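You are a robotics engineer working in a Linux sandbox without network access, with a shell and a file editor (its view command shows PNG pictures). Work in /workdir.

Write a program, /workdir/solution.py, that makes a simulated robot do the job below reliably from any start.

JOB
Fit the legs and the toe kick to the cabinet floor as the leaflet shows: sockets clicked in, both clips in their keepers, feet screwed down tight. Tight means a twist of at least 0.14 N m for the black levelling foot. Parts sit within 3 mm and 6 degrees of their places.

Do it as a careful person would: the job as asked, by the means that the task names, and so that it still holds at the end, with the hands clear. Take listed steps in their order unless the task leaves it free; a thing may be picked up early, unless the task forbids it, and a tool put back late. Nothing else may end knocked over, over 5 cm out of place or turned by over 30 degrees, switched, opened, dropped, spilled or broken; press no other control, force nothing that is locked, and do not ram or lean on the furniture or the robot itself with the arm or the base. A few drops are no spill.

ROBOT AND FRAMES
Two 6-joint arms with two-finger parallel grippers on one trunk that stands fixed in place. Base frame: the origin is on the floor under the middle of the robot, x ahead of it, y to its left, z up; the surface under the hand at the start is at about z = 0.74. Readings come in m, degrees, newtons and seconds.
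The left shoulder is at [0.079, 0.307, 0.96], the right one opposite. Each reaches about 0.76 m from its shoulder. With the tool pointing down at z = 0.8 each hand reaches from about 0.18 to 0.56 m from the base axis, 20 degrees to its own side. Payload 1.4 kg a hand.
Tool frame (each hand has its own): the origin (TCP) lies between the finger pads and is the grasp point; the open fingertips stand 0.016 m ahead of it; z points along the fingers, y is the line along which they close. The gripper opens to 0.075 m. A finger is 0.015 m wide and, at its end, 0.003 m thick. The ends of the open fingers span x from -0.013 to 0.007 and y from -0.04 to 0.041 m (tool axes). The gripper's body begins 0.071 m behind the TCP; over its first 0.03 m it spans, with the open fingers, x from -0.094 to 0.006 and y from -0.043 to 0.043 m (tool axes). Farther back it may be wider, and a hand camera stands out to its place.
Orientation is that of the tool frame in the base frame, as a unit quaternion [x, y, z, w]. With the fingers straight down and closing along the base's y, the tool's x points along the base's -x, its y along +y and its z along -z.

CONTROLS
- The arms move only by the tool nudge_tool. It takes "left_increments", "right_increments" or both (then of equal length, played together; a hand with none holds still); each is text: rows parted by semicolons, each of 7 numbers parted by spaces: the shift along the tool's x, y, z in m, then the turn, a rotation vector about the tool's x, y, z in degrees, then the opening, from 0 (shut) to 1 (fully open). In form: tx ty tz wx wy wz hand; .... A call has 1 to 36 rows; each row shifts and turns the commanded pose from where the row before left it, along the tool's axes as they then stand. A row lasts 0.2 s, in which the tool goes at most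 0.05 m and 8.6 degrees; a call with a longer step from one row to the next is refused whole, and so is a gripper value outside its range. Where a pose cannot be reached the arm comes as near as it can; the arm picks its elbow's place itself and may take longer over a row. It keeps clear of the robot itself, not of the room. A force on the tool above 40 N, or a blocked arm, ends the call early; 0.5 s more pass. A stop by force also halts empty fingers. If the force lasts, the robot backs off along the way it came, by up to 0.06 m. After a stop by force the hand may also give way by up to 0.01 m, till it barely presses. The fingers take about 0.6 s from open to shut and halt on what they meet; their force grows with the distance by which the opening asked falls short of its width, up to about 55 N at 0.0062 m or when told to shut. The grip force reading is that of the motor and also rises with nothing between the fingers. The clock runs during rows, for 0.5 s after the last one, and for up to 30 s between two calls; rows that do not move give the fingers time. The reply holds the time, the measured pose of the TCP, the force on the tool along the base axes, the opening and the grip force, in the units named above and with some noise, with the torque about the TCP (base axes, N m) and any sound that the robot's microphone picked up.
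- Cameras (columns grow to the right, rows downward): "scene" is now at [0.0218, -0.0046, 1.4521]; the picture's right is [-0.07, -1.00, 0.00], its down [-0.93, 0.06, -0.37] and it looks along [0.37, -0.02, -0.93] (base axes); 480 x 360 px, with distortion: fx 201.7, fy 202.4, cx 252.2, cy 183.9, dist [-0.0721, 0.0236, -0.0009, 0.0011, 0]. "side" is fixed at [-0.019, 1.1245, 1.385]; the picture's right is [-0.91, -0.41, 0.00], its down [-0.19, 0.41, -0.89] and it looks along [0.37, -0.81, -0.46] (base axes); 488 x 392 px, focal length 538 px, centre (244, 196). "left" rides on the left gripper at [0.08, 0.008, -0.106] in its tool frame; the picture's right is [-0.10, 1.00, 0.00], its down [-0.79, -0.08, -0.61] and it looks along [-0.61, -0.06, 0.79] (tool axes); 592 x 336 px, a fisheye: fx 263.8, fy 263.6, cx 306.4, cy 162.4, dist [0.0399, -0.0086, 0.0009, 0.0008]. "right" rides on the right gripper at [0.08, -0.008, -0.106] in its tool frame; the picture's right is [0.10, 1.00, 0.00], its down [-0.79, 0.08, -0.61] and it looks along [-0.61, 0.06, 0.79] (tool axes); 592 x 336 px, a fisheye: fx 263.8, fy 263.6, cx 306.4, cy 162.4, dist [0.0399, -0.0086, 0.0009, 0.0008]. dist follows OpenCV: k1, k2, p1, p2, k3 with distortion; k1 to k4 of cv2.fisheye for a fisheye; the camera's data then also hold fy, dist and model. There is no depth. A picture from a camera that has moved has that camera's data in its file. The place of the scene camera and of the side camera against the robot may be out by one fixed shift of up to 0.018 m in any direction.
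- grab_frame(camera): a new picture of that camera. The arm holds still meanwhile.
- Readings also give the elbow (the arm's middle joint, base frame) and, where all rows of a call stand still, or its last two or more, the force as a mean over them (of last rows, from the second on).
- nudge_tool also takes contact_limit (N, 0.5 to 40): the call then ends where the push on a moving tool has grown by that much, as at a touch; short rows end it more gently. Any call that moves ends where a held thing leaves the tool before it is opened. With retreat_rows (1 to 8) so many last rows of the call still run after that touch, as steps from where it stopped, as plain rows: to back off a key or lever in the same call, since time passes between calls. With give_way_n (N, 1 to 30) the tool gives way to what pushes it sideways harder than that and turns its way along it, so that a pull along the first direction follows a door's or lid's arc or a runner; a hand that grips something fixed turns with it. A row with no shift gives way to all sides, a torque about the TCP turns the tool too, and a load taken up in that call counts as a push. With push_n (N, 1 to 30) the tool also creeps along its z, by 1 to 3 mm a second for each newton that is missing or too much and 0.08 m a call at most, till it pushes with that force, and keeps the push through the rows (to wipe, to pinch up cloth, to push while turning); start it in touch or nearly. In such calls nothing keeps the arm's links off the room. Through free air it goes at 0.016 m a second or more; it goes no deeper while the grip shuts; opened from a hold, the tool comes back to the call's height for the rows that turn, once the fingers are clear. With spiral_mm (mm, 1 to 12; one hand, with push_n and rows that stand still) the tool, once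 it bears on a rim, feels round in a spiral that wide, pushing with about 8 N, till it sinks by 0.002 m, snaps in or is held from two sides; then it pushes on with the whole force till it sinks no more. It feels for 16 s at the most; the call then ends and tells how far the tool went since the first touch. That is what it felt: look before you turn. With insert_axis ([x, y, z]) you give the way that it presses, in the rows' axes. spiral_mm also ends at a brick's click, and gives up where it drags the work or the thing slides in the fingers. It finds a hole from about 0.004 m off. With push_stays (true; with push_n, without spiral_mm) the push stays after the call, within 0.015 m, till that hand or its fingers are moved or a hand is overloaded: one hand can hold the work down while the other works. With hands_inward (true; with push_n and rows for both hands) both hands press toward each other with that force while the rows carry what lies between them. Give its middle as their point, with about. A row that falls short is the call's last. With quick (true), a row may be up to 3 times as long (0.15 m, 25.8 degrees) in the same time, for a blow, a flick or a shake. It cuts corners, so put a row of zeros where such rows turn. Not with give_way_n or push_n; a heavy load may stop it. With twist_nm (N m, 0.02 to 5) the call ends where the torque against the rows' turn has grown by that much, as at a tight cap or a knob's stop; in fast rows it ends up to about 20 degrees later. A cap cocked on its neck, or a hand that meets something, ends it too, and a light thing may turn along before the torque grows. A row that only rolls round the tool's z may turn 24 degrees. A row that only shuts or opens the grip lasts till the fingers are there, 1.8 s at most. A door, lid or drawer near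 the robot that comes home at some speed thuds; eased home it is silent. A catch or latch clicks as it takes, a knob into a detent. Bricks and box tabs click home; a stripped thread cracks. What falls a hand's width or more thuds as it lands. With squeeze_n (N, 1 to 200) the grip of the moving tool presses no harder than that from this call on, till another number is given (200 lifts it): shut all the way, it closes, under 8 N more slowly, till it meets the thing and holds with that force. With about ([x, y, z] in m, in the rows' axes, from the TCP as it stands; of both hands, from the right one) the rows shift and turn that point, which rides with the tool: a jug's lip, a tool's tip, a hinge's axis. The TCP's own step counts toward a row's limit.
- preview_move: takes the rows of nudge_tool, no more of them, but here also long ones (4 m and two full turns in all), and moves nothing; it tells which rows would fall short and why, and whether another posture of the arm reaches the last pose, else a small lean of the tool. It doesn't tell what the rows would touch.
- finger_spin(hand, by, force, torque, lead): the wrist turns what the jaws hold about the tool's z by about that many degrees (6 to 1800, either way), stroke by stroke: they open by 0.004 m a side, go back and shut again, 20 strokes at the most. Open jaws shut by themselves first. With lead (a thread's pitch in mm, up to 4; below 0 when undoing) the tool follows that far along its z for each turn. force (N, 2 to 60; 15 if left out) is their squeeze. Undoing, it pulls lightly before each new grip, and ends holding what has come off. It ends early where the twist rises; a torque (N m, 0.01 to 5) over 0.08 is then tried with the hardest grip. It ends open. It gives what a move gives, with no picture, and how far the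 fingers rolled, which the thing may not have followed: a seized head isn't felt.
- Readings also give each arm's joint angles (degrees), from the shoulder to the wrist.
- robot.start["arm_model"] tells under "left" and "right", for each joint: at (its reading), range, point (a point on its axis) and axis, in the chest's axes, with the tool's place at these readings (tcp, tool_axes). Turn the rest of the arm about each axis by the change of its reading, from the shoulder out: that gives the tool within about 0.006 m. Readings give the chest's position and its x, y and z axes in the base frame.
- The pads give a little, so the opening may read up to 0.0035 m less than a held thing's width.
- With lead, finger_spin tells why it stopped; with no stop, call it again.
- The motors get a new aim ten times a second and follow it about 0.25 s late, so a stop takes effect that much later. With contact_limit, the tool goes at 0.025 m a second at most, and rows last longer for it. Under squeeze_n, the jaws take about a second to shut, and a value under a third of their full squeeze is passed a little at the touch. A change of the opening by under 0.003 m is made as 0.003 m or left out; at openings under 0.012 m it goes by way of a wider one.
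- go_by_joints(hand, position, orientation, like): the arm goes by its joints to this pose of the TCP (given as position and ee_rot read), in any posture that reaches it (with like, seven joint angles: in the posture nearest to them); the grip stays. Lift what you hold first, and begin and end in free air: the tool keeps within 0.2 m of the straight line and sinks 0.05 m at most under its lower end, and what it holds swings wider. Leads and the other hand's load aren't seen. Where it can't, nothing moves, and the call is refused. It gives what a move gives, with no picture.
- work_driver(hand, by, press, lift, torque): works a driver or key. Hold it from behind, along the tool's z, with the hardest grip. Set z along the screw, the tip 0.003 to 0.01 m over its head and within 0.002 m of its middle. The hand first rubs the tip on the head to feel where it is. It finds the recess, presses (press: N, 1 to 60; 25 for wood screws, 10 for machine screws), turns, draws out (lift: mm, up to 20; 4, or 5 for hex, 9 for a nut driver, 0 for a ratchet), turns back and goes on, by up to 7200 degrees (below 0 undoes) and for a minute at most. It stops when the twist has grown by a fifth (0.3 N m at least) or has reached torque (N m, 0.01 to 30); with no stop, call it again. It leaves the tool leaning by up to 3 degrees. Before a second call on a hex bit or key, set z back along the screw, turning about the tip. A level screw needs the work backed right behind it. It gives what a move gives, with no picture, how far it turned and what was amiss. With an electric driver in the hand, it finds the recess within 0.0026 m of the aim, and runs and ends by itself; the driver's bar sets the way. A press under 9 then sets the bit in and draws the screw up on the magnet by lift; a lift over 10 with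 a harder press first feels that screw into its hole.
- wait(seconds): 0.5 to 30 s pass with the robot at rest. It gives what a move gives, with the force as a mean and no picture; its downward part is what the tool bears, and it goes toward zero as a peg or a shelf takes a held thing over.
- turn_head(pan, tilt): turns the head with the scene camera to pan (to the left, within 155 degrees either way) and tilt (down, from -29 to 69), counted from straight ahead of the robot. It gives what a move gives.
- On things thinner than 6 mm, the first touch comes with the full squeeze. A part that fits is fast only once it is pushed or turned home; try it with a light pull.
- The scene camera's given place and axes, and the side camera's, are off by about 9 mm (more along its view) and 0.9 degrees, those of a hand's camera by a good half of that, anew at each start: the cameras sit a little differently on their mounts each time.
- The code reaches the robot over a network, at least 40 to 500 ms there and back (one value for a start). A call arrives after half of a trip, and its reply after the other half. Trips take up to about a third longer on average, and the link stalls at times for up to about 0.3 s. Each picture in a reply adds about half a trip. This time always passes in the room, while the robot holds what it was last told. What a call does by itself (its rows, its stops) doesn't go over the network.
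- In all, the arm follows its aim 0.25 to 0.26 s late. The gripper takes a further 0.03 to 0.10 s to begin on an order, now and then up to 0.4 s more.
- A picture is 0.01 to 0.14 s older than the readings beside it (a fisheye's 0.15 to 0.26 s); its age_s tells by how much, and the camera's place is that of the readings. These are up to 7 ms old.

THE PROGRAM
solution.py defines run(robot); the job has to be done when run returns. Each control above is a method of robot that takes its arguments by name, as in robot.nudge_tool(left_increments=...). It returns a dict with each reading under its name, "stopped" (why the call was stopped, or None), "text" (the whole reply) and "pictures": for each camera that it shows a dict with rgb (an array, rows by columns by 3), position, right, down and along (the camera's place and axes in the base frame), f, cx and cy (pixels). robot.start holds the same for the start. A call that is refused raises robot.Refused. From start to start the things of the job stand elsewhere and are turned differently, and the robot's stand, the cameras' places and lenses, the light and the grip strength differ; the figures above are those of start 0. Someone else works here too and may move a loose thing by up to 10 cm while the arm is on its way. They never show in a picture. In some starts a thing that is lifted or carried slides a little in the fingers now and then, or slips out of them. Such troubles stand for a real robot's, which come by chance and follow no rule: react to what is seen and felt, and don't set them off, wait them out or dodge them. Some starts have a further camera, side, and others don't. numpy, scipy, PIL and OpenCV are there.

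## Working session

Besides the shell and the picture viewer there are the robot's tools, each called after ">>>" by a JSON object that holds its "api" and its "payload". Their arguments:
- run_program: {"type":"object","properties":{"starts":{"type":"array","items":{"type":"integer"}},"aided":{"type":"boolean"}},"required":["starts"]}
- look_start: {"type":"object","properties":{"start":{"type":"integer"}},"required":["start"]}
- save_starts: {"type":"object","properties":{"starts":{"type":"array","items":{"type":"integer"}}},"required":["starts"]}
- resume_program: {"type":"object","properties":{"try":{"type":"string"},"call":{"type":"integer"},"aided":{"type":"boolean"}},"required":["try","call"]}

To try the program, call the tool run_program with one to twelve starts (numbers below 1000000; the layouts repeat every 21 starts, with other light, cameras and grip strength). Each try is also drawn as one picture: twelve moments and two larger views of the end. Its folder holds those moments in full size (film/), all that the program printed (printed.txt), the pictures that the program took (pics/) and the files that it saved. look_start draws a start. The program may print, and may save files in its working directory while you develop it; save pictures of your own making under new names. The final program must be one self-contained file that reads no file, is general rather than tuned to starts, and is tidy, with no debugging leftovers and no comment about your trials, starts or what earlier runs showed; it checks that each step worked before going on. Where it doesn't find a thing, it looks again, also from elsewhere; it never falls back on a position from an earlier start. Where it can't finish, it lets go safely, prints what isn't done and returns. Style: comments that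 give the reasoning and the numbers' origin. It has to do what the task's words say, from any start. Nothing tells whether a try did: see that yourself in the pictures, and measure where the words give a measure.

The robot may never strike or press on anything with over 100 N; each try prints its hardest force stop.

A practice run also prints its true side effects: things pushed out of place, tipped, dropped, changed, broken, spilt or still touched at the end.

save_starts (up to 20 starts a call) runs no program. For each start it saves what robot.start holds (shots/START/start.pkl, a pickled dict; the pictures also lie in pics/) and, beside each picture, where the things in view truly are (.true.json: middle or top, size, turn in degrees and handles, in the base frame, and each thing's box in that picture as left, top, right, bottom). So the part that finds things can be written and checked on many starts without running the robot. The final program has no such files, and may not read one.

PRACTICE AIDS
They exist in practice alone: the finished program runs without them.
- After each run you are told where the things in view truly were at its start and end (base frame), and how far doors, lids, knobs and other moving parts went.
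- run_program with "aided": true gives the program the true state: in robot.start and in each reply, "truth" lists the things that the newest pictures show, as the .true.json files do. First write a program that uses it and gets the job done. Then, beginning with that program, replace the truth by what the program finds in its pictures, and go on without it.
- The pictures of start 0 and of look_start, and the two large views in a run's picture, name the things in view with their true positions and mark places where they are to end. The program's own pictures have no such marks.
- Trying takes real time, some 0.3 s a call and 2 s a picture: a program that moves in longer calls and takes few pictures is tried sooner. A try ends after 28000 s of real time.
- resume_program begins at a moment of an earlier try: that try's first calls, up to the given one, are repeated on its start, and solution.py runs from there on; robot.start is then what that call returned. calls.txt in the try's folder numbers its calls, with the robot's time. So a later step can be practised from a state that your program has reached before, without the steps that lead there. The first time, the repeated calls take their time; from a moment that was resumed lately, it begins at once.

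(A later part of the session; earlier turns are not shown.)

```bash
cd /workdir && cat src/p3_vision.py src/p4_kinds.py
```

```text
# ---------------------------------------------------------------------------------- pictures
# A tone is log brightness, log red/green and log blue/green. Counted from the tone of the
# green mat it hardly changes with light or camera. Middle and width of each class, measured:

TONES = np.array([[0, 0, 0], [0.45, 0.29, -0.18], [-0.85, 0.115, 0.135], [0, 0.11, 0.14],
                  [-0.4, -0.33, 0.52], [-0.5, 0.24, 0.11], [0.9, 0.13, 0.12], [-0.5, 0.115, 0.135]])
TONE_WIDTHS = np.array([[0.5, 0.05, 0.05], [0.5, 0.06, 0.08], [0.4, 0.05, 0.05], [0.35, 0.05, 0.05],
                        [0.7, 0.14, 0.13], [0.45, 0.05, 0.05], [0.3, 0.05, 0.06]])
# Colour differences are small but steady, so they weigh more in an edge than brightness.
TONE_WEIGHT = np.array([1, 2.5, 2], np.float32)


def lookup(image, uv):
    """The image's values at an array of points."""
    flat = uv.reshape(-1, 2).astype(np.float32)
    rows = np.vstack([flat, np.zeros((-len(flat) % 512, 2), np.float32)]).reshape(-1, 512, 2)
    values = cv2.remap(image, rows, None, cv2.INTER_LINEAR, borderMode=cv2.BORDER_REPLICATE)
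    return values.reshape((-1,) + image.shape[2:])[:len(flat)].reshape(uv.shape[:-1] + image.shape[2:])


def disc(radius):
    return cv2.getStructuringElement(cv2.MORPH_ELLIPSE, (2 * radius + 1,) * 2)


class View:
    """A picture with its lens. Given is the camera's pose as told, pose as calibrated."""

    def __init__(self, picture, mat=None):
        self.rgb = picture["rgb"].astype(np.float32)
        self.size = np.array(self.rgb.shape[1::-1])
        self.focal = np.array([picture["f"], picture.get("fy", picture["f"])])
        self.centre = np.array([picture["cx"], picture["cy"]])
        self.fisheye = picture.get("model") == "fisheye"
        self.dist = np.array(picture.get("dist", np.zeros(5)), float)
        u, _, vt = np.linalg.svd(np.c_[picture["right"], picture["down"], picture["along"]])
        self.given = shift(picture["position"])
        self.given[:3, :3] = u @ vt
        self.pose = self.given

        logs = np.log(cv2.GaussianBlur(self.rgb, (0, 0), 0.6) + 8)
        tone = np.stack([logs.mean(-1), logs[..., 0] - logs[..., 1], logs[..., 2] - logs[..., 1]], -1)
        self.tone = tone * TONE_WEIGHT
        tone[..., 1:] = cv2.GaussianBlur(tone[..., 1:], (0, 0), 0.7)
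        red, blue = tone[::3, ::3, 1], tone[::3, ::3, 2]
        green = (red + blue < -0.14) & (np.abs(red - blue) < 0.22)
        # Close to the panel too little of the mat shows; then the camera's last value serves.
        self.mat = np.median(tone[::3, ::3][green], 0) if mat is None or green.mean() > 0.06 else mat
        tone -= self.mat
        odds = np.stack([-((tone - t.astype(np.float32)) ** 2) @ (0.5 / w ** 2).astype(np.float32)
                         for t, w in zip(TONES, TONE_WIDTHS)])
        odds = np.exp(np.maximum(odds - odds.max(0), -30))
        self.classes = odds / odds.sum(0)
        self.cache = {}

    def likeness(self, shape):
        return np.tensordot(shape.looks, self.classes, 1)

    def layers(self, shape, blur):
        """Tone, and likeness to the shape's colour as a fourth layer."""
        key = (shape.looks.tobytes(), blur)
        if key not in self.cache:
            self.cache[key] = (cv2.GaussianBlur(self.layers(shape, 0), (0, 0), blur) if blur
                               else np.dstack([self.tone, self.likeness(shape)]))
        return self.cache[key]

    def pixels(self, points):
        """Where points of the camera's frame show."""
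        k, xy = self.dist, points[..., :2]
        if self.fisheye:
            r = norm(xy) + 1e-12
            a = np.arctan2(r, points[..., 2])
            flat = xy * (a * np.polyval([*k[3::-1], 1], np.minimum(a * a, 2)) / r)[..., None]
        else:
            xy = xy / np.maximum(points[..., 2:], 0.05)
            r2 = np.minimum((xy ** 2).sum(-1, keepdims=True), 2.5)
            flat = xy * (np.polyval([k[4], k[1], k[0], 1], r2) + 2 * xy @ k[[3, 2], None]) \
                + r2 * k[[3, 2]]
        return flat * self.focal + self.centre

    def rays(self, uv):
        """Unit rays through pixels, in the camera's frame."""
        wanted = (uv - self.centre) / self.focal
        flat = wanted
        for _ in range(6):
            r = norm(flat)[..., None] + 1e-12
            ray = np.concatenate([flat * np.sin(r) / r, np.cos(r)] if self.fisheye
                                 else [flat, np.ones_like(r)], -1)
            flat = flat + wanted - (self.pixels(ray) - self.centre) / self.focal
        return unit(ray)

    def show(self, points):
        """Where points of the base frame show."""
        return self.pixels(carry(inverse(self.pose), points))

    def on_level(self, uv, z):
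        """Where the rays through pixels meet a level plane."""
        rays = self.rays(uv) @ self.pose[:3, :3].T
        return self.pose[:3, 3] + rays * (z - self.pose[2, 3]) / np.minimum(rays[..., 2:], -0.02)

    def inside(self, uv, margin=4):
        within = np.all((uv > margin) & (uv < self.size - 1 - margin), -1)
        # The fisheye's picture circle ends about 290 px from its centre.
        return within & (norm(uv - self.centre) < 289 - margin) if self.fisheye else within

    def silhouette(self, shape, X, corner=(0, 0), size=None):
        """Mask of a shape at X (camera frame), in the whole picture or a window of it."""
        mask = np.zeros(tuple(self.size if size is None else size)[::-1], np.uint8)
        for solid in shape.solids:
            points = carry(X, solid.points)
            uv = self.pixels(points[points[:, 2] > 0]) - corner
            if len(uv) > 2:
                cv2.fillConvexPoly(mask, cv2.convexHull(np.round(uv * 8).astype(np.int32)), 1, shift=3)
        return mask

    def cover(self, bodies, margin):
        """Mask of what the bodies cover, with a margin of some pixels."""
        if "rays" not in self.cache:
            self.cache["rays"] = self.rays(np.dstack(np.meshgrid(*(np.arange(0.5, n, 2) for n in self.size))))
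        rays = self.cache["rays"]
        mask = np.uint8(cast(bodies, rays.reshape(-1, 3))[2] >= 0).reshape(rays.shape[:2])
        return cv2.dilate(np.kron(mask, np.ones((2, 2), np.uint8)), disc(margin)) > 0


class Outline:
    """Points on the edges that a shape at X (camera frame) shows among other bodies."""

    def __init__(self, view, shape, X, others, clear):
        R, eye = X[:3, :3], inverse(X)[:3, 3]
        step = max(2 * norm(carry(X, shape.middle)) / view.focal[0], shape.radius / 70)
        runs = [run for solid in shape.solids for run in solid.edges(eye, step)]
        local, tangent = (np.vstack(part) for part in zip(*runs))
        points = carry(X, local)
        uv = view.pixels(points)
        m = view.inside(uv) & (points[:, 2] > 0.02)
        local, tangent, points, uv = local[m], tangent[m], points[m], uv[m]
        along = (view.pixels(points + 1e-4 * tangent @ R.T) - uv) / 1e-4
        weight = np.minimum(norm(along) * step / 2, 2)
        along = unit(along)
        across = along[:, ::-1] * [1, -1]

        # A ray just to either side tells whether the edge is seen, and what meets there.
        rays = view.rays(np.vstack([uv + across / 4, uv - across / 4]))
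        depth, stuff, who, normal = (a.reshape((2, len(uv)) + a.shape[1:])
                                     for a in cast([(shape, X), *others], rays))
        distance = norm(points)
        pixel = distance / view.focal[0]
        same = stuff[0] == stuff[1]
        seen = (depth.min(0) > distance - 4 * pixel) \
            & ((who == 0) & (np.abs(depth - distance) < 6 * pixel)).any(0) \
            & ~(same & ((normal[0] * normal[1]).sum(-1) > 0.9) & (np.ptp(depth, axis=0) < 0.004))
        # What stands in front is not known exactly, so keep some pixels clear of it.
        k = np.flatnonzero(seen)
        around = np.vstack([uv[k] + clear * v[k] for v in (across, -across, along, -along)])
        seen[k] = cast(others, view.rays(around))[0].reshape(4, -1).min(0) > distance[k] - 0.004

        # Against the unknown background the shape's own colour has to end; between two known
        # stuffs the tone has to step their way; at a crease any step will do, but counts less.
        contrast = (TONES[stuff[0]] - TONES[stuff[1]]) * TONE_WEIGHT
        self.inward = ((who[1] < 0).astype(float) - (who[0] < 0))[seen]
        self.signed = (norm(contrast) > 0.55)[seen] & (self.inward == 0)
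        self.contrast = unit(contrast)[seen]
        self.weight = weight[seen] * np.where(self.signed | (self.inward != 0), 1, 0.4)
        self.uv, self.across, self.local = uv[seen], across[seen], local[seen]
        # How each point moves in the picture with a twist of the shape.
        slide = np.stack([view.pixels(points[seen] + 1e-5 * axis) - self.uv for axis in R.T], -1) / 1e-5
        self.motion = np.concatenate([slide, np.cross(self.local[:, None], slide)], -1)
        self.normal_motion = np.einsum("ni,nik->nk", self.across, self.motion)

    def evidence(self, steps, some=slice(None)):
        """How well steps of the four layers, across the edge, suit the points."""
        size = norm(steps[..., :3])
        signed = 1.5 * (steps[..., :3] * self.contrast[some]).sum(-1) - 0.5 * size
        inward = self.inward[some]
        return np.where(inward != 0, size * np.clip(3 * steps[..., 3] * inward, 0, 1),
                        np.where(self.signed[some], np.maximum(signed, 0), size))

    def snap(self, view, shape, reach):
        """Offset to the best edge within reach of each point, and its strength from 0 to 1."""
        at = np.arange(-reach - 1, reach + 1.01, 0.25)
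        uv = self.uv + at[:, None, None] * self.across
        along = self.across[:, ::-1] * [1, -1]

        def steps(image):
            profile = sum(lookup(image, uv + k * along) for k in (-1, 0, 1)) / 3
            return profile[8:] - profile[:-8]

        at, e = at[4:-4, None], self.evidence(steps(view.layers(shape, 0)))
        peak = np.zeros(e.shape, bool)
        peak[1:-1] = (e[1:-1] >= e[:-2]) & (e[1:-1] > e[2:])
        value = peak * e / (e + 0.15) * np.exp(-0.5 * (at / reach) ** 2)
        best = value.argmax(0), np.arange(len(self.uv))
        # The logarithm pulls an edge to its dark side, so the place comes from plain values.
        plain = steps(view.rgb)
        plain = (plain * unit(plain[best])).sum(-1) * (np.abs(at - at[best[0], 0]) < 1.01)
        top = np.maximum(plain - 0.7 * plain.max(0), 0) + 1e-9
        return (top * at).sum(0) / top.sum(0), (value[best] > 0) * e[best] ** 2 / (e[best] ** 2 + 0.012)


class Fit:
    """The pose X (camera frame) near a guess at which a shape's outline suits the picture.

    Quality is the share of the outline that lies on edges, support that share's length in
    points, info the inverse covariance that the picture alone gives.
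    """

    def __init__(self, view, shape, guess, cov, others=(), clear=2, seed=0):
        self.view, self.shape, self.guess, self.others, self.clear = view, shape, guess, others, clear
        values, vectors = np.linalg.eigh(cov)
        # The search runs in z, which is counted in standard deviations of the guess.
        self.scale = vectors * np.sqrt(np.maximum(values, 0))
        self.quality = self.support = self.score = 0
        self.info = np.zeros((6, 6))
        if self.move(np.zeros(6)) and self.search(np.random.default_rng(seed)):
            self.refine()

    def move(self, z):
        self.z, self.X = z, self.guess @ twist(self.scale @ z)
        self.outline = Outline(self.view, self.shape, self.X, self.others, self.clear)
        return len(self.outline.uv) >= 10

    def search(self, rng):
        """Random search, coarse to fine, on ever less blurred pictures."""
        o = self.outline
        moves = o.normal_motion @ self.scale
        values, axes = np.linalg.eigh(moves.T @ (moves * o.weight[:, None]) / o.weight.sum())
        pixels = np.sqrt(np.maximum(values, 1e-9))
        reach, count = 1.3 * pixels[-1], 800
        while reach > 1:
            o = self.outline
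            blur = float(np.clip(np.round(reach / 2) / 2, 1, 4))
            image = self.view.layers(self.shape, blur)
            some = slice(None, None, 1 + len(o.uv) // 150)
            motion, side = (o.motion[some] @ self.scale).reshape(-1, 6).T, blur * o.across[some]

            def value(dz):
                uv = o.uv[some] + (dz @ motion).reshape(len(dz), -1, 2)
                e = o.evidence(lookup(image, uv + side) - lookup(image, uv - side), some)
                return (e / (e + 0.25)) @ o.weight[some] / o.weight[some].sum() \
                    - 0.004 * ((self.z + dz) ** 2).sum(1)

            width = np.minimum(1.2, reach / pixels) * (pixels > blur / 2)
            tries = np.vstack([np.zeros(6), rng.normal(size=(count, 6)) * width @ axes.T])
            for narrow in (1, 0.5):
                best = tries[np.argsort(-value(tries))[:6]]
                near = rng.normal(size=(180, 6)) * np.minimum(width, narrow * blur / pixels) @ axes.T
                tries = np.vstack([best, np.repeat(best, 30, 0) + near])
            if not self.move(self.z + tries[value(tries).argmax()]):
                return False
            reach, count = reach / 3, 250
        return True

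    def refine(self):
        """Robust least squares on the distances to the nearest edges."""
        for reach in (2.5, 1.75, 1.75):
            o = self.outline
            offset, strength = o.snap(self.view, self.shape, reach)
            moves, dz = o.normal_motion @ self.scale, np.zeros(6)
            for width in (1.5, 1, 0.7, 0.7):
                w = 1.5 * o.weight * strength / (1 + ((offset - moves @ dz) / width) ** 2) ** 2
                dz = np.linalg.solve(moves.T @ (moves * w[:, None]) + np.eye(6),
                                     moves.T @ (w * offset) - self.z)
            if reach < 2 and np.abs(moves @ dz).max() < 0.4:
                self.z = self.z + dz
                self.X = self.guess @ twist(self.scale @ self.z)
                break
            if not self.move(self.z + dz):
                return
        self.support = o.weight @ (strength * np.exp(-0.5 * ((offset - moves @ dz) / 0.8) ** 2))
        self.quality = self.support / o.weight.sum()
        self.score = self.quality - 0.003 * self.z @ self.z
        self.info = o.normal_motion.T @ (o.normal_motion * w[:, None])

    def colours(self):
        """Of the pixels that the shape should cover: the share that has its colours, the share
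        that nothing hides, and how much of their shading its faces explain."""
        view, shape = self.view, self.shape
        uv = np.argwhere(view.silhouette(shape, self.X))[:, ::-1]
        uv = uv[view.inside(uv)]
        uv = uv[::1 + len(uv) // 900]
        rays = view.rays(uv.astype(float))
        depth, stuff, who, normal = cast([(shape, self.X)], rays)
        seen = (who == 0) & (depth < cast(self.others, rays)[0] + 0.002)
        if seen.sum() < 8:
            return 0, 0, 0
        classes, tone = (layer[uv[seen, 1], uv[seen, 0]] for layer in (view.classes.transpose(1, 2, 0), view.tone))
        # Only where the shape has several stuffs does it matter which lies where.
        right = np.where(stuff[seen] == WOOD, classes[:, WOOD] + 0.4 * classes[:, BROWN],
                         classes @ shape.looks - shape.looks[WOOD] * classes[:, WOOD])
        # Pixels on the outline are mixed with the background and say nothing of the shading.
        pure = (right > 0.9) & (cv2.erode(view.silhouette(shape, self.X), disc(2))[uv[seen, 1], uv[seen, 0]] > 0)
        faces, light = np.c_[normal[seen][pure], np.ones(pure.sum())], tone[pure, 0]
        shading = 1 - (light - faces @ np.linalg.lstsq(faces, light, rcond=None)[0]).var() / (light.var() + 1e-4) \
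            if pure.sum() > 30 else 0
        return right.mean(), seen.sum() / (who == 0).sum(), shading

    def narrowed(self, cov):
        """What is left of a covariance after this fit; neighbouring points share their errors."""
        return np.linalg.solve(cov @ self.info / 3 + np.eye(6), cov)


def best_fit(view, shape, guess, cov, others=(), clear=2, enough=0.62):
    """A fit that is repeated with other random draws unless it is plainly good."""
    fits = []
    while len(fits) < 3 and not (fits and max(f.score for f in fits) > enough):
        fits.append(Fit(view, shape, guess, cov, others, clear, seed=len(fits)))
    return max(fits, key=lambda f: f.score)


# ------------------------------------------------------------------------------------ grasps

# The middle of the pads' last 16 mm, in the tool frame: this point goes on the part.
PAD = mm(-2, 0, 8)
FULL_OPENING = 0.075


def grid(x, y, z, step):
    """Points that fill a box (mm)."""
    axes = [np.linspace(a, b, int(np.ceil(abs(b - a) / step)) + 1) for a, b in (x, y, z)]
    return mm(*itertools.product(*axes))


def finger_points():
    """Points on a finger's outside, closer together toward the tip."""
    sections = np.array(FINGER_SECTIONS)[::-1]
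    rings = []
    for z in (16.5, 12.5, 7, 0, -9, -20, -32, -45, -57, -66):
        back, front, thick = (np.interp(z, sections[:, 0], sections[:, k]) for k in (1, 2, 3))
        rings.append(grid((back, front), (0, thick), (z, z), 7 if z > -10 else 22))
    return np.vstack(rings)


FINGER_POINTS = finger_points()
# Housing, wrist motors, and the camera (a 24 mm cube, on either side) with its stalk.
BODY_POINTS = np.vstack([grid((-94, 12), (-46, 46), (-101, -68), 36),
                         grid((-80, -8), (-36, 36), (-195, -125), 36),
                         grid((-120, -120), (-30, 30), (-195, -140), 60),
                         grid((30, 60), (0, 0), (-110, -110), 15),
                         carry(shift(mm(80, 0, -106)) @ rot(1, -37.5),
                               grid((-12, 12), (-20, 20), (-24, 0), 24))])


def hand_points(opening):
    one = FINGER_POINTS + [0, opening / 2, 0]
    return np.vstack([one, one * [1, -1, 1], BODY_POINTS])


class Kind:
    """A kind of part: how it can lie and how it can be held.

    Order: how many turns about its z leave it the same (24 stands for round).
    Stroke: how far it goes down from its first touch to its seat (mm).
    Rests: (turn from upright, period of its heading, how unusual it is).
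    Pinches: (heading of the closing line, point between the pads in mm, width in mm, cost);
    those that cost more than 1 are too weak for fitting and serve to bring a part nearer.
    """

    def __init__(self, name, shape, count, order, stroke, rests, pinches):
        self.name, self.shape, self.count, self.stroke = name, shape, count, stroke / 1000
        self.alike = rot(2, np.arange(order) * 360 / order)
        self.rests = [(shift(-carry(R, shape.points)[:, 2].min() * UP) @ R, period, unusual)
                      for R, period, unusual in rests]
        self.points = np.vstack([run[0] for solid in shape.solids
                                 for run in solid.edges(UP, max(0.008, shape.radius / 12))])
        hulls = [ConvexHull(solid.points).equations for solid in shape.solids]
        grasps, widths, costs = [], [], []
        for (heading, point, width, cost), flip in itertools.product(pinches, (0, 180)):
            if (heading + flip) % 360 >= 360 / order:
                continue
            # Every way round the closing line on which the hand itself is clear of the part.
            ring = hand_pose(mm(*point), heading + flip - 90, np.arange(-180, 180, 7.5)) @ shift(-PAD)
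            cloud = carry(ring, hand_points(width / 1000 + 0.004))
            inside = [(cloud @ h[:, :3].T + h[:, 3]).max(-1).min(-1) < 0.0007 for h in hulls]
            for grasp in ring[~np.any(inside, 0)]:
                grasps.append(grasp)
                widths.append(width / 1000)
                costs.append(cost)
        self.grasps, self.widths, self.costs = np.array(grasps), np.array(widths), np.array(costs)

    def poses(self, step):
        """Its resting poses on a level at the origin, each with how unusual it is."""
        return [(rot(2, heading) @ R, unusual) for R, period, unusual in self.rests
                for heading in np.arange(0, period, step)]


LEVEL = np.eye(4)
# A socket balances on its pegs or leans on them and the plate's edge, by 31 degrees.
SOCKETS = Kind("socket", SOCKET, 4, 2, 11,
               [(LEVEL, 180, 0), (rot(0, 31), 360, 0.02), (rot(0, 92), 360, 0.08), (rot(0, 180), 180, 0.08)],
               [(0, (0, 0, 18), 42.4, 0), (90, (0, 0, 17), 42.4, 0.3)]
               + [(0, (0, y, 18), 42.4, 3) for y in (-14, 14)]
               + [(90, (x, 0, 18), 42.4, 3) for x in (-14, 14)])
LEGS = Kind("leg", LEG, 4, 4, 17.5,
            [(LEVEL, 90, 0), (rot(0, 180), 90, 0.08)]
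            + [(rot(0, 90) @ rot(2, roll), 360, 0.08) for roll in (0, 30, 60)],
            [(heading, (0, 0, 56), 32, 0) for heading in range(0, 90, 15)])
# A foot stands on its stud, or leans on stud and rim by 45 degrees.
FEET = Kind("foot", FOOT, 4, 24, 14.6,
            [(LEVEL, 1, 0), (rot(0, 45), 360, 0.05), (rot(0, 90), 360, 0.08), (rot(0, 180), 1, 0.1)],
            [(0, (0, 0, 23), 48.4, 0)])
CLIPS = Kind("clip", CLIP, 2, 1, 60,
             [(LEVEL, 360, 0), (rot(0, 180), 360, 0.08)]
             + [(rot(1, 90 * side) @ rot(2, 15 * side), 360, 0.08) for side in (1, -1)],
             [(heading, (0, 0, 12.5), 42, abs(heading) / 60) for heading in range(-45, 46, 15)]
             + [(0, (0, -36, 13), 20, 2)])
BOARDS = Kind("toe kick", BOARD, 1, 1, 0,
              [(LEVEL, 360, 0)],
              [(90, (x, 0, 60), 16, abs(x) / 40) for x in (-30, -15, 0, 15, 30)])
SMALL_KINDS = (SOCKETS, LEGS, FEET, CLIPS)


class Thing:
    """A part. X is its pose in its holder: the base (None), a hand or the panel."""

    def __init__(self, kind, X, cov, seen_from):
        self.kind, self.X, self.cov, self.holder = kind, X, cov, None
        self.seen_from, self.seen_in = seen_from, None

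    @property
    def pose(self):
        return self.X if self.holder is None else self.holder.pose @ self.X

    @property
    def middle(self):
        return carry(self.pose, self.kind.shape.middle)

    def put(self, pose):
        self.X = pose if self.holder is None else inverse(self.holder.pose) @ pose

    def hand_to(self, holder):
        pose, self.holder = self.pose, holder
        self.put(pose)
```

```bash
cd /workdir && cat src/p5_world.py
```

```text
# ------------------------------------------------------------------------------- calibration

class Calibration:
    """A Kalman filter over all that is off: for each arm its base, its joints' fixed errors,
    their errors that come and go with the posture, and the camera's mount; the head camera's
    mount; and the panel's pose. It also stands for the panel as the holder of fitted parts."""

    SIZE = 60
    FIXED = {"left": slice(0, 6), "right": slice(24, 30)}
    PASSING = {"left": slice(6, 12), "right": slice(30, 36)}
    BASE = {"left": slice(12, 18), "right": slice(36, 42)}
    MOUNT = {"left": slice(18, 24), "right": slice(42, 48), "scene": slice(48, 54)}
    PLACE = slice(54, 60)
    # Degrees. The task gives 2 to 6 at the fingertips; nearly all of it sits in the wrist.
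    FIXED_SPREAD = np.array([0.5, 0.6, 0.6, 3, 3, 3])
    PASSING_SPREAD = np.array([0.07, 0.1, 0.1, 0.18, 0.18, 0.18])

    def __init__(self):
        self.x, self.P, self.panel = np.zeros(self.SIZE), np.zeros((self.SIZE,) * 2), None
        self.last_joints = {}
        for name in SIDES:
            self.restart(self.FIXED[name], np.diag(self.FIXED_SPREAD ** 2))
            self.restart(self.PASSING[name], np.diag(self.PASSING_SPREAD ** 2))
            self.restart(self.BASE[name], spread((12, 4, 4), (0.4, 0.5, 0.2)))
            self.restart(self.MOUNT[name], spread((3, 3, 6), 0.4))
        self.restart(self.MOUNT["scene"], spread((7, 7, 12), 0.8))

    def restart(self, part, cov):
        self.x[part] = self.P[part] = self.P[:, part] = 0
        self.P[part, part] = cov

    def set_panel(self, X):
        self.panel = X
        self.restart(self.PLACE, spread((20, 20, 1), (0.1, 0.1, 3)))

    def loosen_panel(self, millimetres, degrees):
        self.P[self.PLACE, self.PLACE] += spread((millimetres, millimetres, 0), (0, 0, degrees))

    @property
    def pose(self):
        return self.panel @ twist(self.x[self.PLACE])

    def offsets(self, name, x=None):
        x = self.x if x is None else x
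        return x[self.FIXED[name]] + x[self.PASSING[name]]

    def base(self, name, x=None):
        at = shoulder(SIDES[name])
        return shift(at) @ twist((self.x if x is None else x)[self.BASE[name]]) @ shift(-at)

    def correction(self, name, q, x=None):
        """What turns a pose as read into the true one."""
        read, true = tool_at(SIDES[name], [q, q + self.offsets(name, x)])
        return self.base(name, x) @ true @ inverse(read)

    def mounted(self, view, x=None):
        return view.given @ twist((self.x if x is None else x)[self.MOUNT[view.name]])

    def camera(self, view, x=None):
        if view.name not in SIDES:
            return self.mounted(view, x)
        return self.correction(view.name, view.joints, x) @ self.mounted(view, x)

    def panel_in(self, view, x):
        return inverse(self.camera(view, x)) @ self.panel @ twist(x[self.PLACE])

    def tool_in(self, view, x=None):
        return inverse(self.mounted(view, x)) @ view.tool

    def moved(self, name, q):
        """The passing errors are forgotten over some 30 degrees of travel."""
        keep = np.exp(-0.02 - norm(q - self.last_joints.get(name, q)) / 30)
        part = self.PASSING[name]
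        self.last_joints[name] = q
        self.x[part] *= keep
        self.P[part] *= keep
        self.P[:, part] *= keep
        self.P[part, part] += (1 - keep ** 2) * np.diag(self.PASSING_SPREAD ** 2)

    def linear(self, predict, view, x):
        X, H = predict(view, x), np.zeros((6, self.SIZE))
        parts = [table[view.name] for table in (self.FIXED, self.PASSING, self.BASE, self.MOUNT)
                 if view.name in table]
        for k in np.r_[(*parts, self.PLACE)]:
            D = inverse(X) @ predict(view, x + 1e-6 * np.eye(self.SIZE)[k])
            H[:, k] = D[[0, 1, 2, 2, 0, 1], [3, 3, 3, 1, 2, 0]] / 1e-6
        return X, H

    def expect(self, predict, view):
        """The pose in the camera that predict gives, and its covariance."""
        X, H = self.linear(predict, view, self.x)
        return X, H @ self.P @ H.T

    def learn(self, predict, view, fit):
        # Neighbouring edge points share their errors, hence half the information and a floor.
        noise = np.linalg.inv(fit.info / 2 + np.eye(6)) + spread_in(spread(0.15, 0.04), fit.X)
        x = self.x
        for _ in range(3):
            X, H = self.linear(predict, view, x)
            gain = self.P @ H.T @ np.linalg.inv(H @ self.P @ H.T + noise)
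            before, x = x, self.x + gain @ (untwist(inverse(X) @ fit.X) + H @ (x - self.x))
            if np.abs(H @ (x - before)).max() < 0.005:
                break
        rest = np.eye(self.SIZE) - gain @ H
        self.x, self.P = x, rest @ self.P @ rest.T + gain @ noise @ gain.T
        view.pose = self.camera(view)


# ------------------------------------------------------------------------------- height maps
# Seen from above, in cells of 2 mm; rows run along x.

CELL, MAP_CORNER, MAP_SHAPE = 0.002, np.array([-0.1, -0.85]), (575, 850)
MAP_XY = MAP_CORNER + CELL * np.stack(np.indices(MAP_SHAPE), -1)
# The slab that carries the arms; it can overhang the table.
PLATFORM = Shape([box((-70, 170), (-420, 420), (830, 895), BLACK)], DARK)


def cells(points):
    k = ((points[..., :2] - MAP_CORNER) / CELL + 0.5).astype(np.int32)
    return np.clip(k[..., 0], 0, MAP_SHAPE[0] - 1), np.clip(k[..., 1], 0, MAP_SHAPE[1] - 1)


def largest(mask):
    _, labels, stats, _ = cv2.connectedComponentsWithStats(mask.astype(np.uint8))
    return labels == 1 + stats[1:, cv2.CC_STAT_AREA].argmax() if len(stats) > 1 else labels > 0


def filled(mask):
    """The convex hull of a mask."""
    out = np.zeros(mask.shape, np.uint8)
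    if mask.any():
        cv2.fillConvexPoly(out, cv2.convexHull(cv2.findNonZero(mask.astype(np.uint8))), 1)
    return out > 0


def stamp(heights, shape, X):
    """Raise a height map to the tops of a shape's solids."""
    for solid in shape.solids:
        points = carry(X, solid.points)
        hull = cv2.convexHull(np.stack(cells(points)[::-1], -1))
        x, y, w, h = cv2.boundingRect(hull)
        patch = cv2.fillConvexPoly(np.zeros((h, w), np.float32), hull - np.int32([x, y]),
                                   float(points[:, 2].max()))
        np.maximum(heights[y:y + h, x:x + w], patch, out=heights[y:y + h, x:x + w])


class Obstacles:
    """A height map, widened by each of some clearances."""

    CLEARANCES = (0.002, 0.004, 0.008, 0.014, 0.022)

    def __init__(self, heights):
        self.maps = []
        for step in np.diff((0,) + self.CLEARANCES):
            heights = cv2.dilate(heights, disc(round(step / CELL)))
            self.maps.append(heights)

    def level(self, points, margin):
        """How many of the clearances each cloud keeps while it stays a margin above the map."""
        rows, columns = cells(points)
        flat, z = rows * MAP_SHAPE[1] + columns, points[..., 2] - margin
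        level, alive = np.zeros(len(points), int), np.arange(len(points))
        for heights in self.maps:
            alive = alive[(z[alive] > heights.ravel()[flat[alive]]).all(-1)]
            level[alive] += 1
        return level


# ------------------------------------------------------------------------------------- scene

class Scene:
    """What is known of the table, and the ways to learn it from pictures."""

    def __init__(self, robot):
        self.robot, self.calibration = robot, Calibration()
        self.arms, self.things, self.mats = {}, [], {}
        self.mat = self.fixed = None

    @property
    def panel(self):
        return self.calibration.pose

    def loose(self, kind=None):
        return [t for t in self.things if t.holder is None and kind in (None, t.kind)]

    def missing(self):
        return [k for k in (*SMALL_KINDS, BOARDS) if sum(t.kind is k for t in self.things) < k.count]

    def heights(self, without=()):
        heights = self.fixed.copy()
        stamp(heights, PANEL, self.panel)
        for thing in self.things:
            if thing not in without and thing.holder in (None, self.calibration):
                stamp(heights, thing.kind.shape, thing.pose)
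        return heights

    def support(self, point):
        """Height of the level on which a thing at this point would rest."""
        x, y, _ = np.abs(carry(inverse(self.panel), point))
        return TABLE + PANEL_THICKNESS * (x < 0.19 and y < 0.12)

    def picture(self, name):
        view = View(self.robot.grab_frame(camera=name)["pictures"][name], self.mats.get(name))
        view.name, self.mats[name] = name, view.mat
        if name in SIDES:
            arm = self.arms[name]
            view.joints, view.tool, view.width = arm.joints, arm.read_pose, arm.width
            self.calibration.moved(name, arm.joints)
        view.pose = self.calibration.camera(view)
        return view

    def bodies(self, view, without=(), hand=True):
        """All that is known to stand in a picture, posed in its camera's frame."""
        posed = [(PLATFORM, LEVEL)] + [(t.kind.shape, t.pose) for t in self.things if t not in without]
        if self.calibration.panel is not None and PANEL not in without:
            posed.append((PANEL, self.panel))
        posed = [(shape, inverse(view.pose) @ X) for shape, X in posed]
        if view.name in SIDES:
            tool = self.calibration.tool_in(view)
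            posed.append((HOUSING, tool))
            posed += [(FINGERS[s], tool @ shift([0, s * view.width / 2, 0])) for s in FINGERS if hand]
        return [(shape, X) for shape, X in posed if carry(X, shape.middle)[2] > -shape.radius]

    # -- calibrating

    def see_fingers(self, view):
        """The fingers' place in the picture tells how the camera sits on its mount."""
        X, cov = self.calibration.expect(self.calibration.tool_in, view)
        fit = best_fit(view, finger_pair(view.width), X, cov + spread(0.3, 0.1), [(HOUSING, X)], 10)
        if fit.quality > 0.45:
            self.calibration.learn(self.calibration.tool_in, view, fit)

    def fit_panel(self, view, slack=(0.3, 0.05)):
        X, cov = self.calibration.expect(self.calibration.panel_in, view)
        cov = 1.5 * cov + spread((slack[0], slack[0], 0.3), (0.05, 0.05, slack[1]))
        return best_fit(view, PANEL, X, cov, self.bodies(view, [PANEL]), 5, enough=0.55)

    def see_panel(self, view):
        """Calibrate on the panel, allowing for a shove if it is not where it was."""
        for slack in ((0.3, 0.05), (4, 1.5)):
            fit = self.fit_panel(view, slack)
            if fit.outline.weight.sum() < 40:
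                return False
            if fit.quality > 0.45 and fit.score > 0.4:
                if slack[0] > 1:
                    self.calibration.loosen_panel(*slack)
                self.calibration.learn(self.calibration.panel_in, view, fit)
                return True
        return False

    # -- the whole table, from the head

    def from_above(self, view, layer, z):
        """A layer of the picture as a map of the level z."""
        uv = view.show(np.dstack([MAP_XY, np.full(MAP_SHAPE, z)])).astype(np.float32)
        return cv2.remap(layer.astype(np.float32), uv, None, cv2.INTER_LINEAR)

    def map_mat(self, view):
        """The mat, and the leaflet: the large white area that reaches into it from behind."""
        green = np.uint8(self.from_above(view, view.classes[MAT], TABLE) > 0.5)
        green = cv2.morphologyEx(green, cv2.MORPH_OPEN, disc(6))
        mat = filled(green & largest(cv2.dilate(green, disc(30))))
        # It may go on for some 6 cm where the platform hides it.
        hidden = self.from_above(view, view.cover([(PLATFORM, inverse(view.pose))], 3), TABLE) > 0.5
        mat |= hidden & np.roll(mat, -30, 0)
        white = (self.from_above(view, view.classes[WHITE], TABLE) > 0.5) & mat & (MAP_XY[..., 0] > 0.4)
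        self.leaflet = np.uint8(filled(largest(cv2.morphologyEx(np.uint8(white), cv2.MORPH_CLOSE, disc(3)))))
        self.mat = cv2.erode(np.uint8(mat), disc(5)) > cv2.dilate(self.leaflet, disc(3))

    def find_panel(self, view):
        """The best match of a wooden rectangle, then the way round that suits its holes."""
        wood = self.from_above(view, view.classes[WOOD], TABLE + PANEL_THICKNESS) * self.mat
        wood, matches = wood[::2, ::2].astype(np.float32), []
        for heading in range(0, 180, 3):
            x, y, _ = np.abs(carry(rot(2, -heading), grid((-240, 240), (-240, 240), (0, 0), 4))).T
            outside = np.maximum(x - 0.19, y - 0.12).reshape(121, 121)
            match = cv2.filter2D(wood, -1, np.float32(np.where(outside < 0, 1, -1.0 * (outside < 0.016))))
            matches.append((match.max(), heading, np.unravel_index(match.argmax(), match.shape)))
        _, heading, cell = max(matches)
        X = shift([*MAP_XY[::2, ::2][cell], TABLE + PANEL_THICKNESS]) @ rot(2, heading)
        holes = mm(*((x + peg, y, 0) for x, y in SOCKET_PLACES for peg in (-24, 24)))
        cov, others = spread((4, 4, 8), (0.7, 0.7, 1.5)), self.bodies(view, [PANEL, *self.loose()])
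        fit = best_fit(view, PANEL, inverse(view.pose) @ X, cov, others)
        half = min(rot(2, [0, 180]), key=lambda R: lookup(view.tone, view.pixels(carry(fit.X @ R, holes)))[:, 0].sum())
        fit = best_fit(view, PANEL, fit.X @ half, cov, others)
        if fit.quality < 0.35:
            raise Trouble("the panel is not to be seen")
        self.calibration.set_panel(X @ half)
        self.calibration.learn(self.calibration.panel_in, view, fit)

    def map_fixtures(self, view):
        """Heights of what never moves: the table, the wooden holders, leaflet and platform."""
        self.fixed = np.full(MAP_SHAPE, TABLE, np.float32)
        wood = view.classes[WOOD] * ~view.cover(self.bodies(view, self.loose(SOCKETS) + self.loose(FEET)), 3)
        wood = ((self.from_above(view, wood, TABLE + 0.012) > 0.5) & self.mat).astype(np.uint8)
        wood = cv2.morphologyEx(cv2.morphologyEx(wood, cv2.MORPH_OPEN, disc(3)), cv2.MORPH_CLOSE, disc(13))
        # The sockets' rack is broad and 14 mm high, the feet's channel narrow and 19 mm.
        rack = cv2.dilate(cv2.morphologyEx(wood, cv2.MORPH_OPEN, disc(14)), disc(8))
        self.fixed += wood * np.where(rack, 0.014, 0.019)
        # The leaflet leans back by about 35 degrees and is 0.25 m high.
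        behind = np.cumsum(cv2.dilate(self.leaflet, disc(2)), 0) * CELL
        behind = np.where(behind > 0, np.cumsum(behind > 0, 0) * CELL, 0)
        self.fixed += np.where(behind > 0, np.minimum(0.02 + 1.7 * behind, 0.3), 0)
        stamp(self.fixed, PLATFORM, LEVEL)

    # -- single things

    def see(self, view, thing, slack, least=0.42):
        """Measure a thing near its known pose. True if the picture bears it out."""
        guess = inverse(view.pose) @ thing.pose
        cov = thing.cov + slack
        fit = best_fit(view, thing.kind.shape, guess, cov, self.bodies(view, [thing]), 3)
        if fit.score < least or fit.support < 15 or fit.colours()[0] < 0.6:
            return False
        thing.put(view.pose @ fit.X)
        thing.cov = fit.narrowed(cov)
        thing.seen_from, thing.seen_in = norm(fit.X[:3, 3]), view
        return True

    def in_view(self, view, thing):
        """The share of a thing that nothing known hides and that lies inside the picture."""
        points = carry(inverse(view.pose) @ thing.pose, thing.kind.points)
        clear = cast(self.bodies(view, [thing]), unit(points))[0] > norm(points) - 0.003
        return (clear & view.inside(view.pixels(points)) & (points[:, 2] > 0)).mean()

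    def resting_slack(self, thing, millimetres, degrees):
        """Doubt about a resting thing: mostly in its place and heading."""
        return spread_in(spread((millimetres, millimetres, 1.5), (1, 1, degrees)),
                         inverse(upright(thing.pose)))

    def review(self, view, near=0.42):
        """Measure again the loose things in plain view, forget those that are not there, and
        find those that are missing."""
        for thing in sorted(self.loose(), key=lambda t: norm(t.middle - view.pose[:3, 3])):
            distance = norm(thing.middle - view.pose[:3, 3])
            shown = self.in_view(view, thing) if distance < near else 0
            if thing.kind is BOARDS:
                if shown > 0.2:
                    self.see(view, thing, self.resting_slack(thing, 4, 1), 0.5)
            # Kind and rest are decided anew whenever the camera has come much nearer.
            elif shown > 0.8 and (distance < 0.7 * thing.seen_from
                                  or not self.see(view, thing, self.resting_slack(thing, 2.5, 3), 0.5)):
                self.things.remove(thing)
        self.find(view, SMALL_KINDS, near)

    def find(self, view, kinds, near):
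        """Explain the blobs of these kinds' colours that no known thing accounts for."""
        uv = np.dstack(np.meshgrid(*(np.arange(1.5, n, 4) for n in view.size)))
        ground = view.on_level(uv, TABLE + 0.015)
        allowed = self.mat[cells(ground)] & view.inside(uv, 0) & (norm(ground - view.pose[:3, 3]) < near + 0.15)
        allowed = np.kron(allowed, np.ones((4, 4), bool)) \
            & ~view.cover(self.bodies(view, [] if kinds == (BOARDS,) else [PANEL]), 2)
        tried = np.zeros_like(allowed)
        likeness = np.max([view.likeness(k.shape) for k in kinds], 0)
        for _ in range(24):
            mask = cv2.morphologyEx(np.uint8((likeness > 0.5) & allowed & ~tried), cv2.MORPH_OPEN,
                                    disc(3 if view.fisheye else 1))
            blob = largest(mask)
            if not blob.any():
                return
            centre = np.argwhere(blob).mean(0)[::-1]
            reach = norm(view.on_level(centre, TABLE + 0.02) - view.pose[:3, 3])
            # The smallest part, a clip on its side, shows some 900 square mm.
            small = blob.sum() * (reach / view.focal[0]) ** 2 < 4e-4
            thing = None if small or reach > near else self.explain(view, blob, allowed, kinds)
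            if thing is None:
                tried |= blob
                continue
            thing.seen_in = view
            self.add(thing)
            allowed &= ~view.cover([(thing.kind.shape, inverse(view.pose) @ thing.pose)], 2)
            if kinds == (BOARDS,):
                return

    def add(self, thing):
        """Two things cannot share a place; and one too many means that another has gone."""
        for old in self.loose():
            if norm(old.middle - thing.middle) < (0.06 if old.seen_from > 0.6 > thing.seen_from
                                                  and old.kind is thing.kind else 0.025):
                self.things.remove(old)
        self.things.append(thing)

    def explain(self, view, blob, allowed, kinds):
        """The kind and resting pose that best explain a blob, or a part of it."""
        x, y, w, h = cv2.boundingRect(np.uint8(blob))
        centre, to_camera = np.argwhere(blob).mean(0)[::-1], inverse(view.pose)
        floor = self.support(view.on_level(centre, TABLE + 0.03))
        others, fits = self.bodies(view), []
        for kind in kinds:
            shape, likeness = kind.shape, view.likeness(kind.shape)
            if (likeness[blob] > 0.7).mean() < 0.15:
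                continue
            pixels = view.focal[0] / norm(view.on_level(centre, floor + 0.04) - view.pose[:3, 3])
            half = int(1.25 * shape.radius * pixels) + 2
            votes = np.pad((2 * likeness - 1) * allowed, half).astype(np.float32)
            window, matches = votes[y:y + h + 2 * half, x:x + w + 2 * half], []
            for R, unusual in kind.poses(3 if kind is BOARDS else 15):
                middle = carry(R, shape.middle)

                def pose_at(uv):
                    return shift(view.on_level(uv, floor + middle[2]) - middle) @ R

                template = view.silhouette(shape, to_camera @ pose_at(centre), centre - half, (2 * half + 1,) * 2)
                match = cv2.matchTemplate(window, np.float32(template), cv2.TM_CCORR)
                _, most, _, at = cv2.minMaxLoc(match)
                matches.append((most / blob.sum() - unusual, unusual, pose_at(np.add(at, (x, y)) * 1.0)))
            chosen = []
            for value, unusual, X in sorted(matches, key=lambda m: -m[0]):
                if len(chosen) < 4 and all(min(gap(X @ S, Y)[1] for S in kind.alike) > 22 for Y in chosen):
                    chosen.append(X)
                    fits.append((value, unusual, kind, X))
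        best = None
        for value, unusual, kind, X in sorted(fits, key=lambda f: -f[0])[:7]:
            turn = 2 if kind is BOARDS else 7
            cov = spread_in(spread((3, 3, 4), (2, 2, turn)), inverse(upright(X) @ shift(kind.shape.middle)))
            fit = Fit(view, kind.shape, to_camera @ X, cov, others, 3)
            share, shown, shading = fit.colours()
            mask = view.silhouette(kind.shape, fit.X) * allowed
            value = ((2 * view.likeness(kind.shape) - 1) * mask).sum() / blob.sum()
            value = 0.7 * value + fit.score + 0.5 * share + 0.3 * shading - unusual
            if fit.score > 0.42 and share > 0.7 and shown > 0.55 and fit.support > 10 + 15 * view.fisheye \
                    and (best is None or value > best[0]):
                best = value, Thing(kind, view.pose @ fit.X, fit.narrowed(cov), norm(fit.X[:3, 3]))
```

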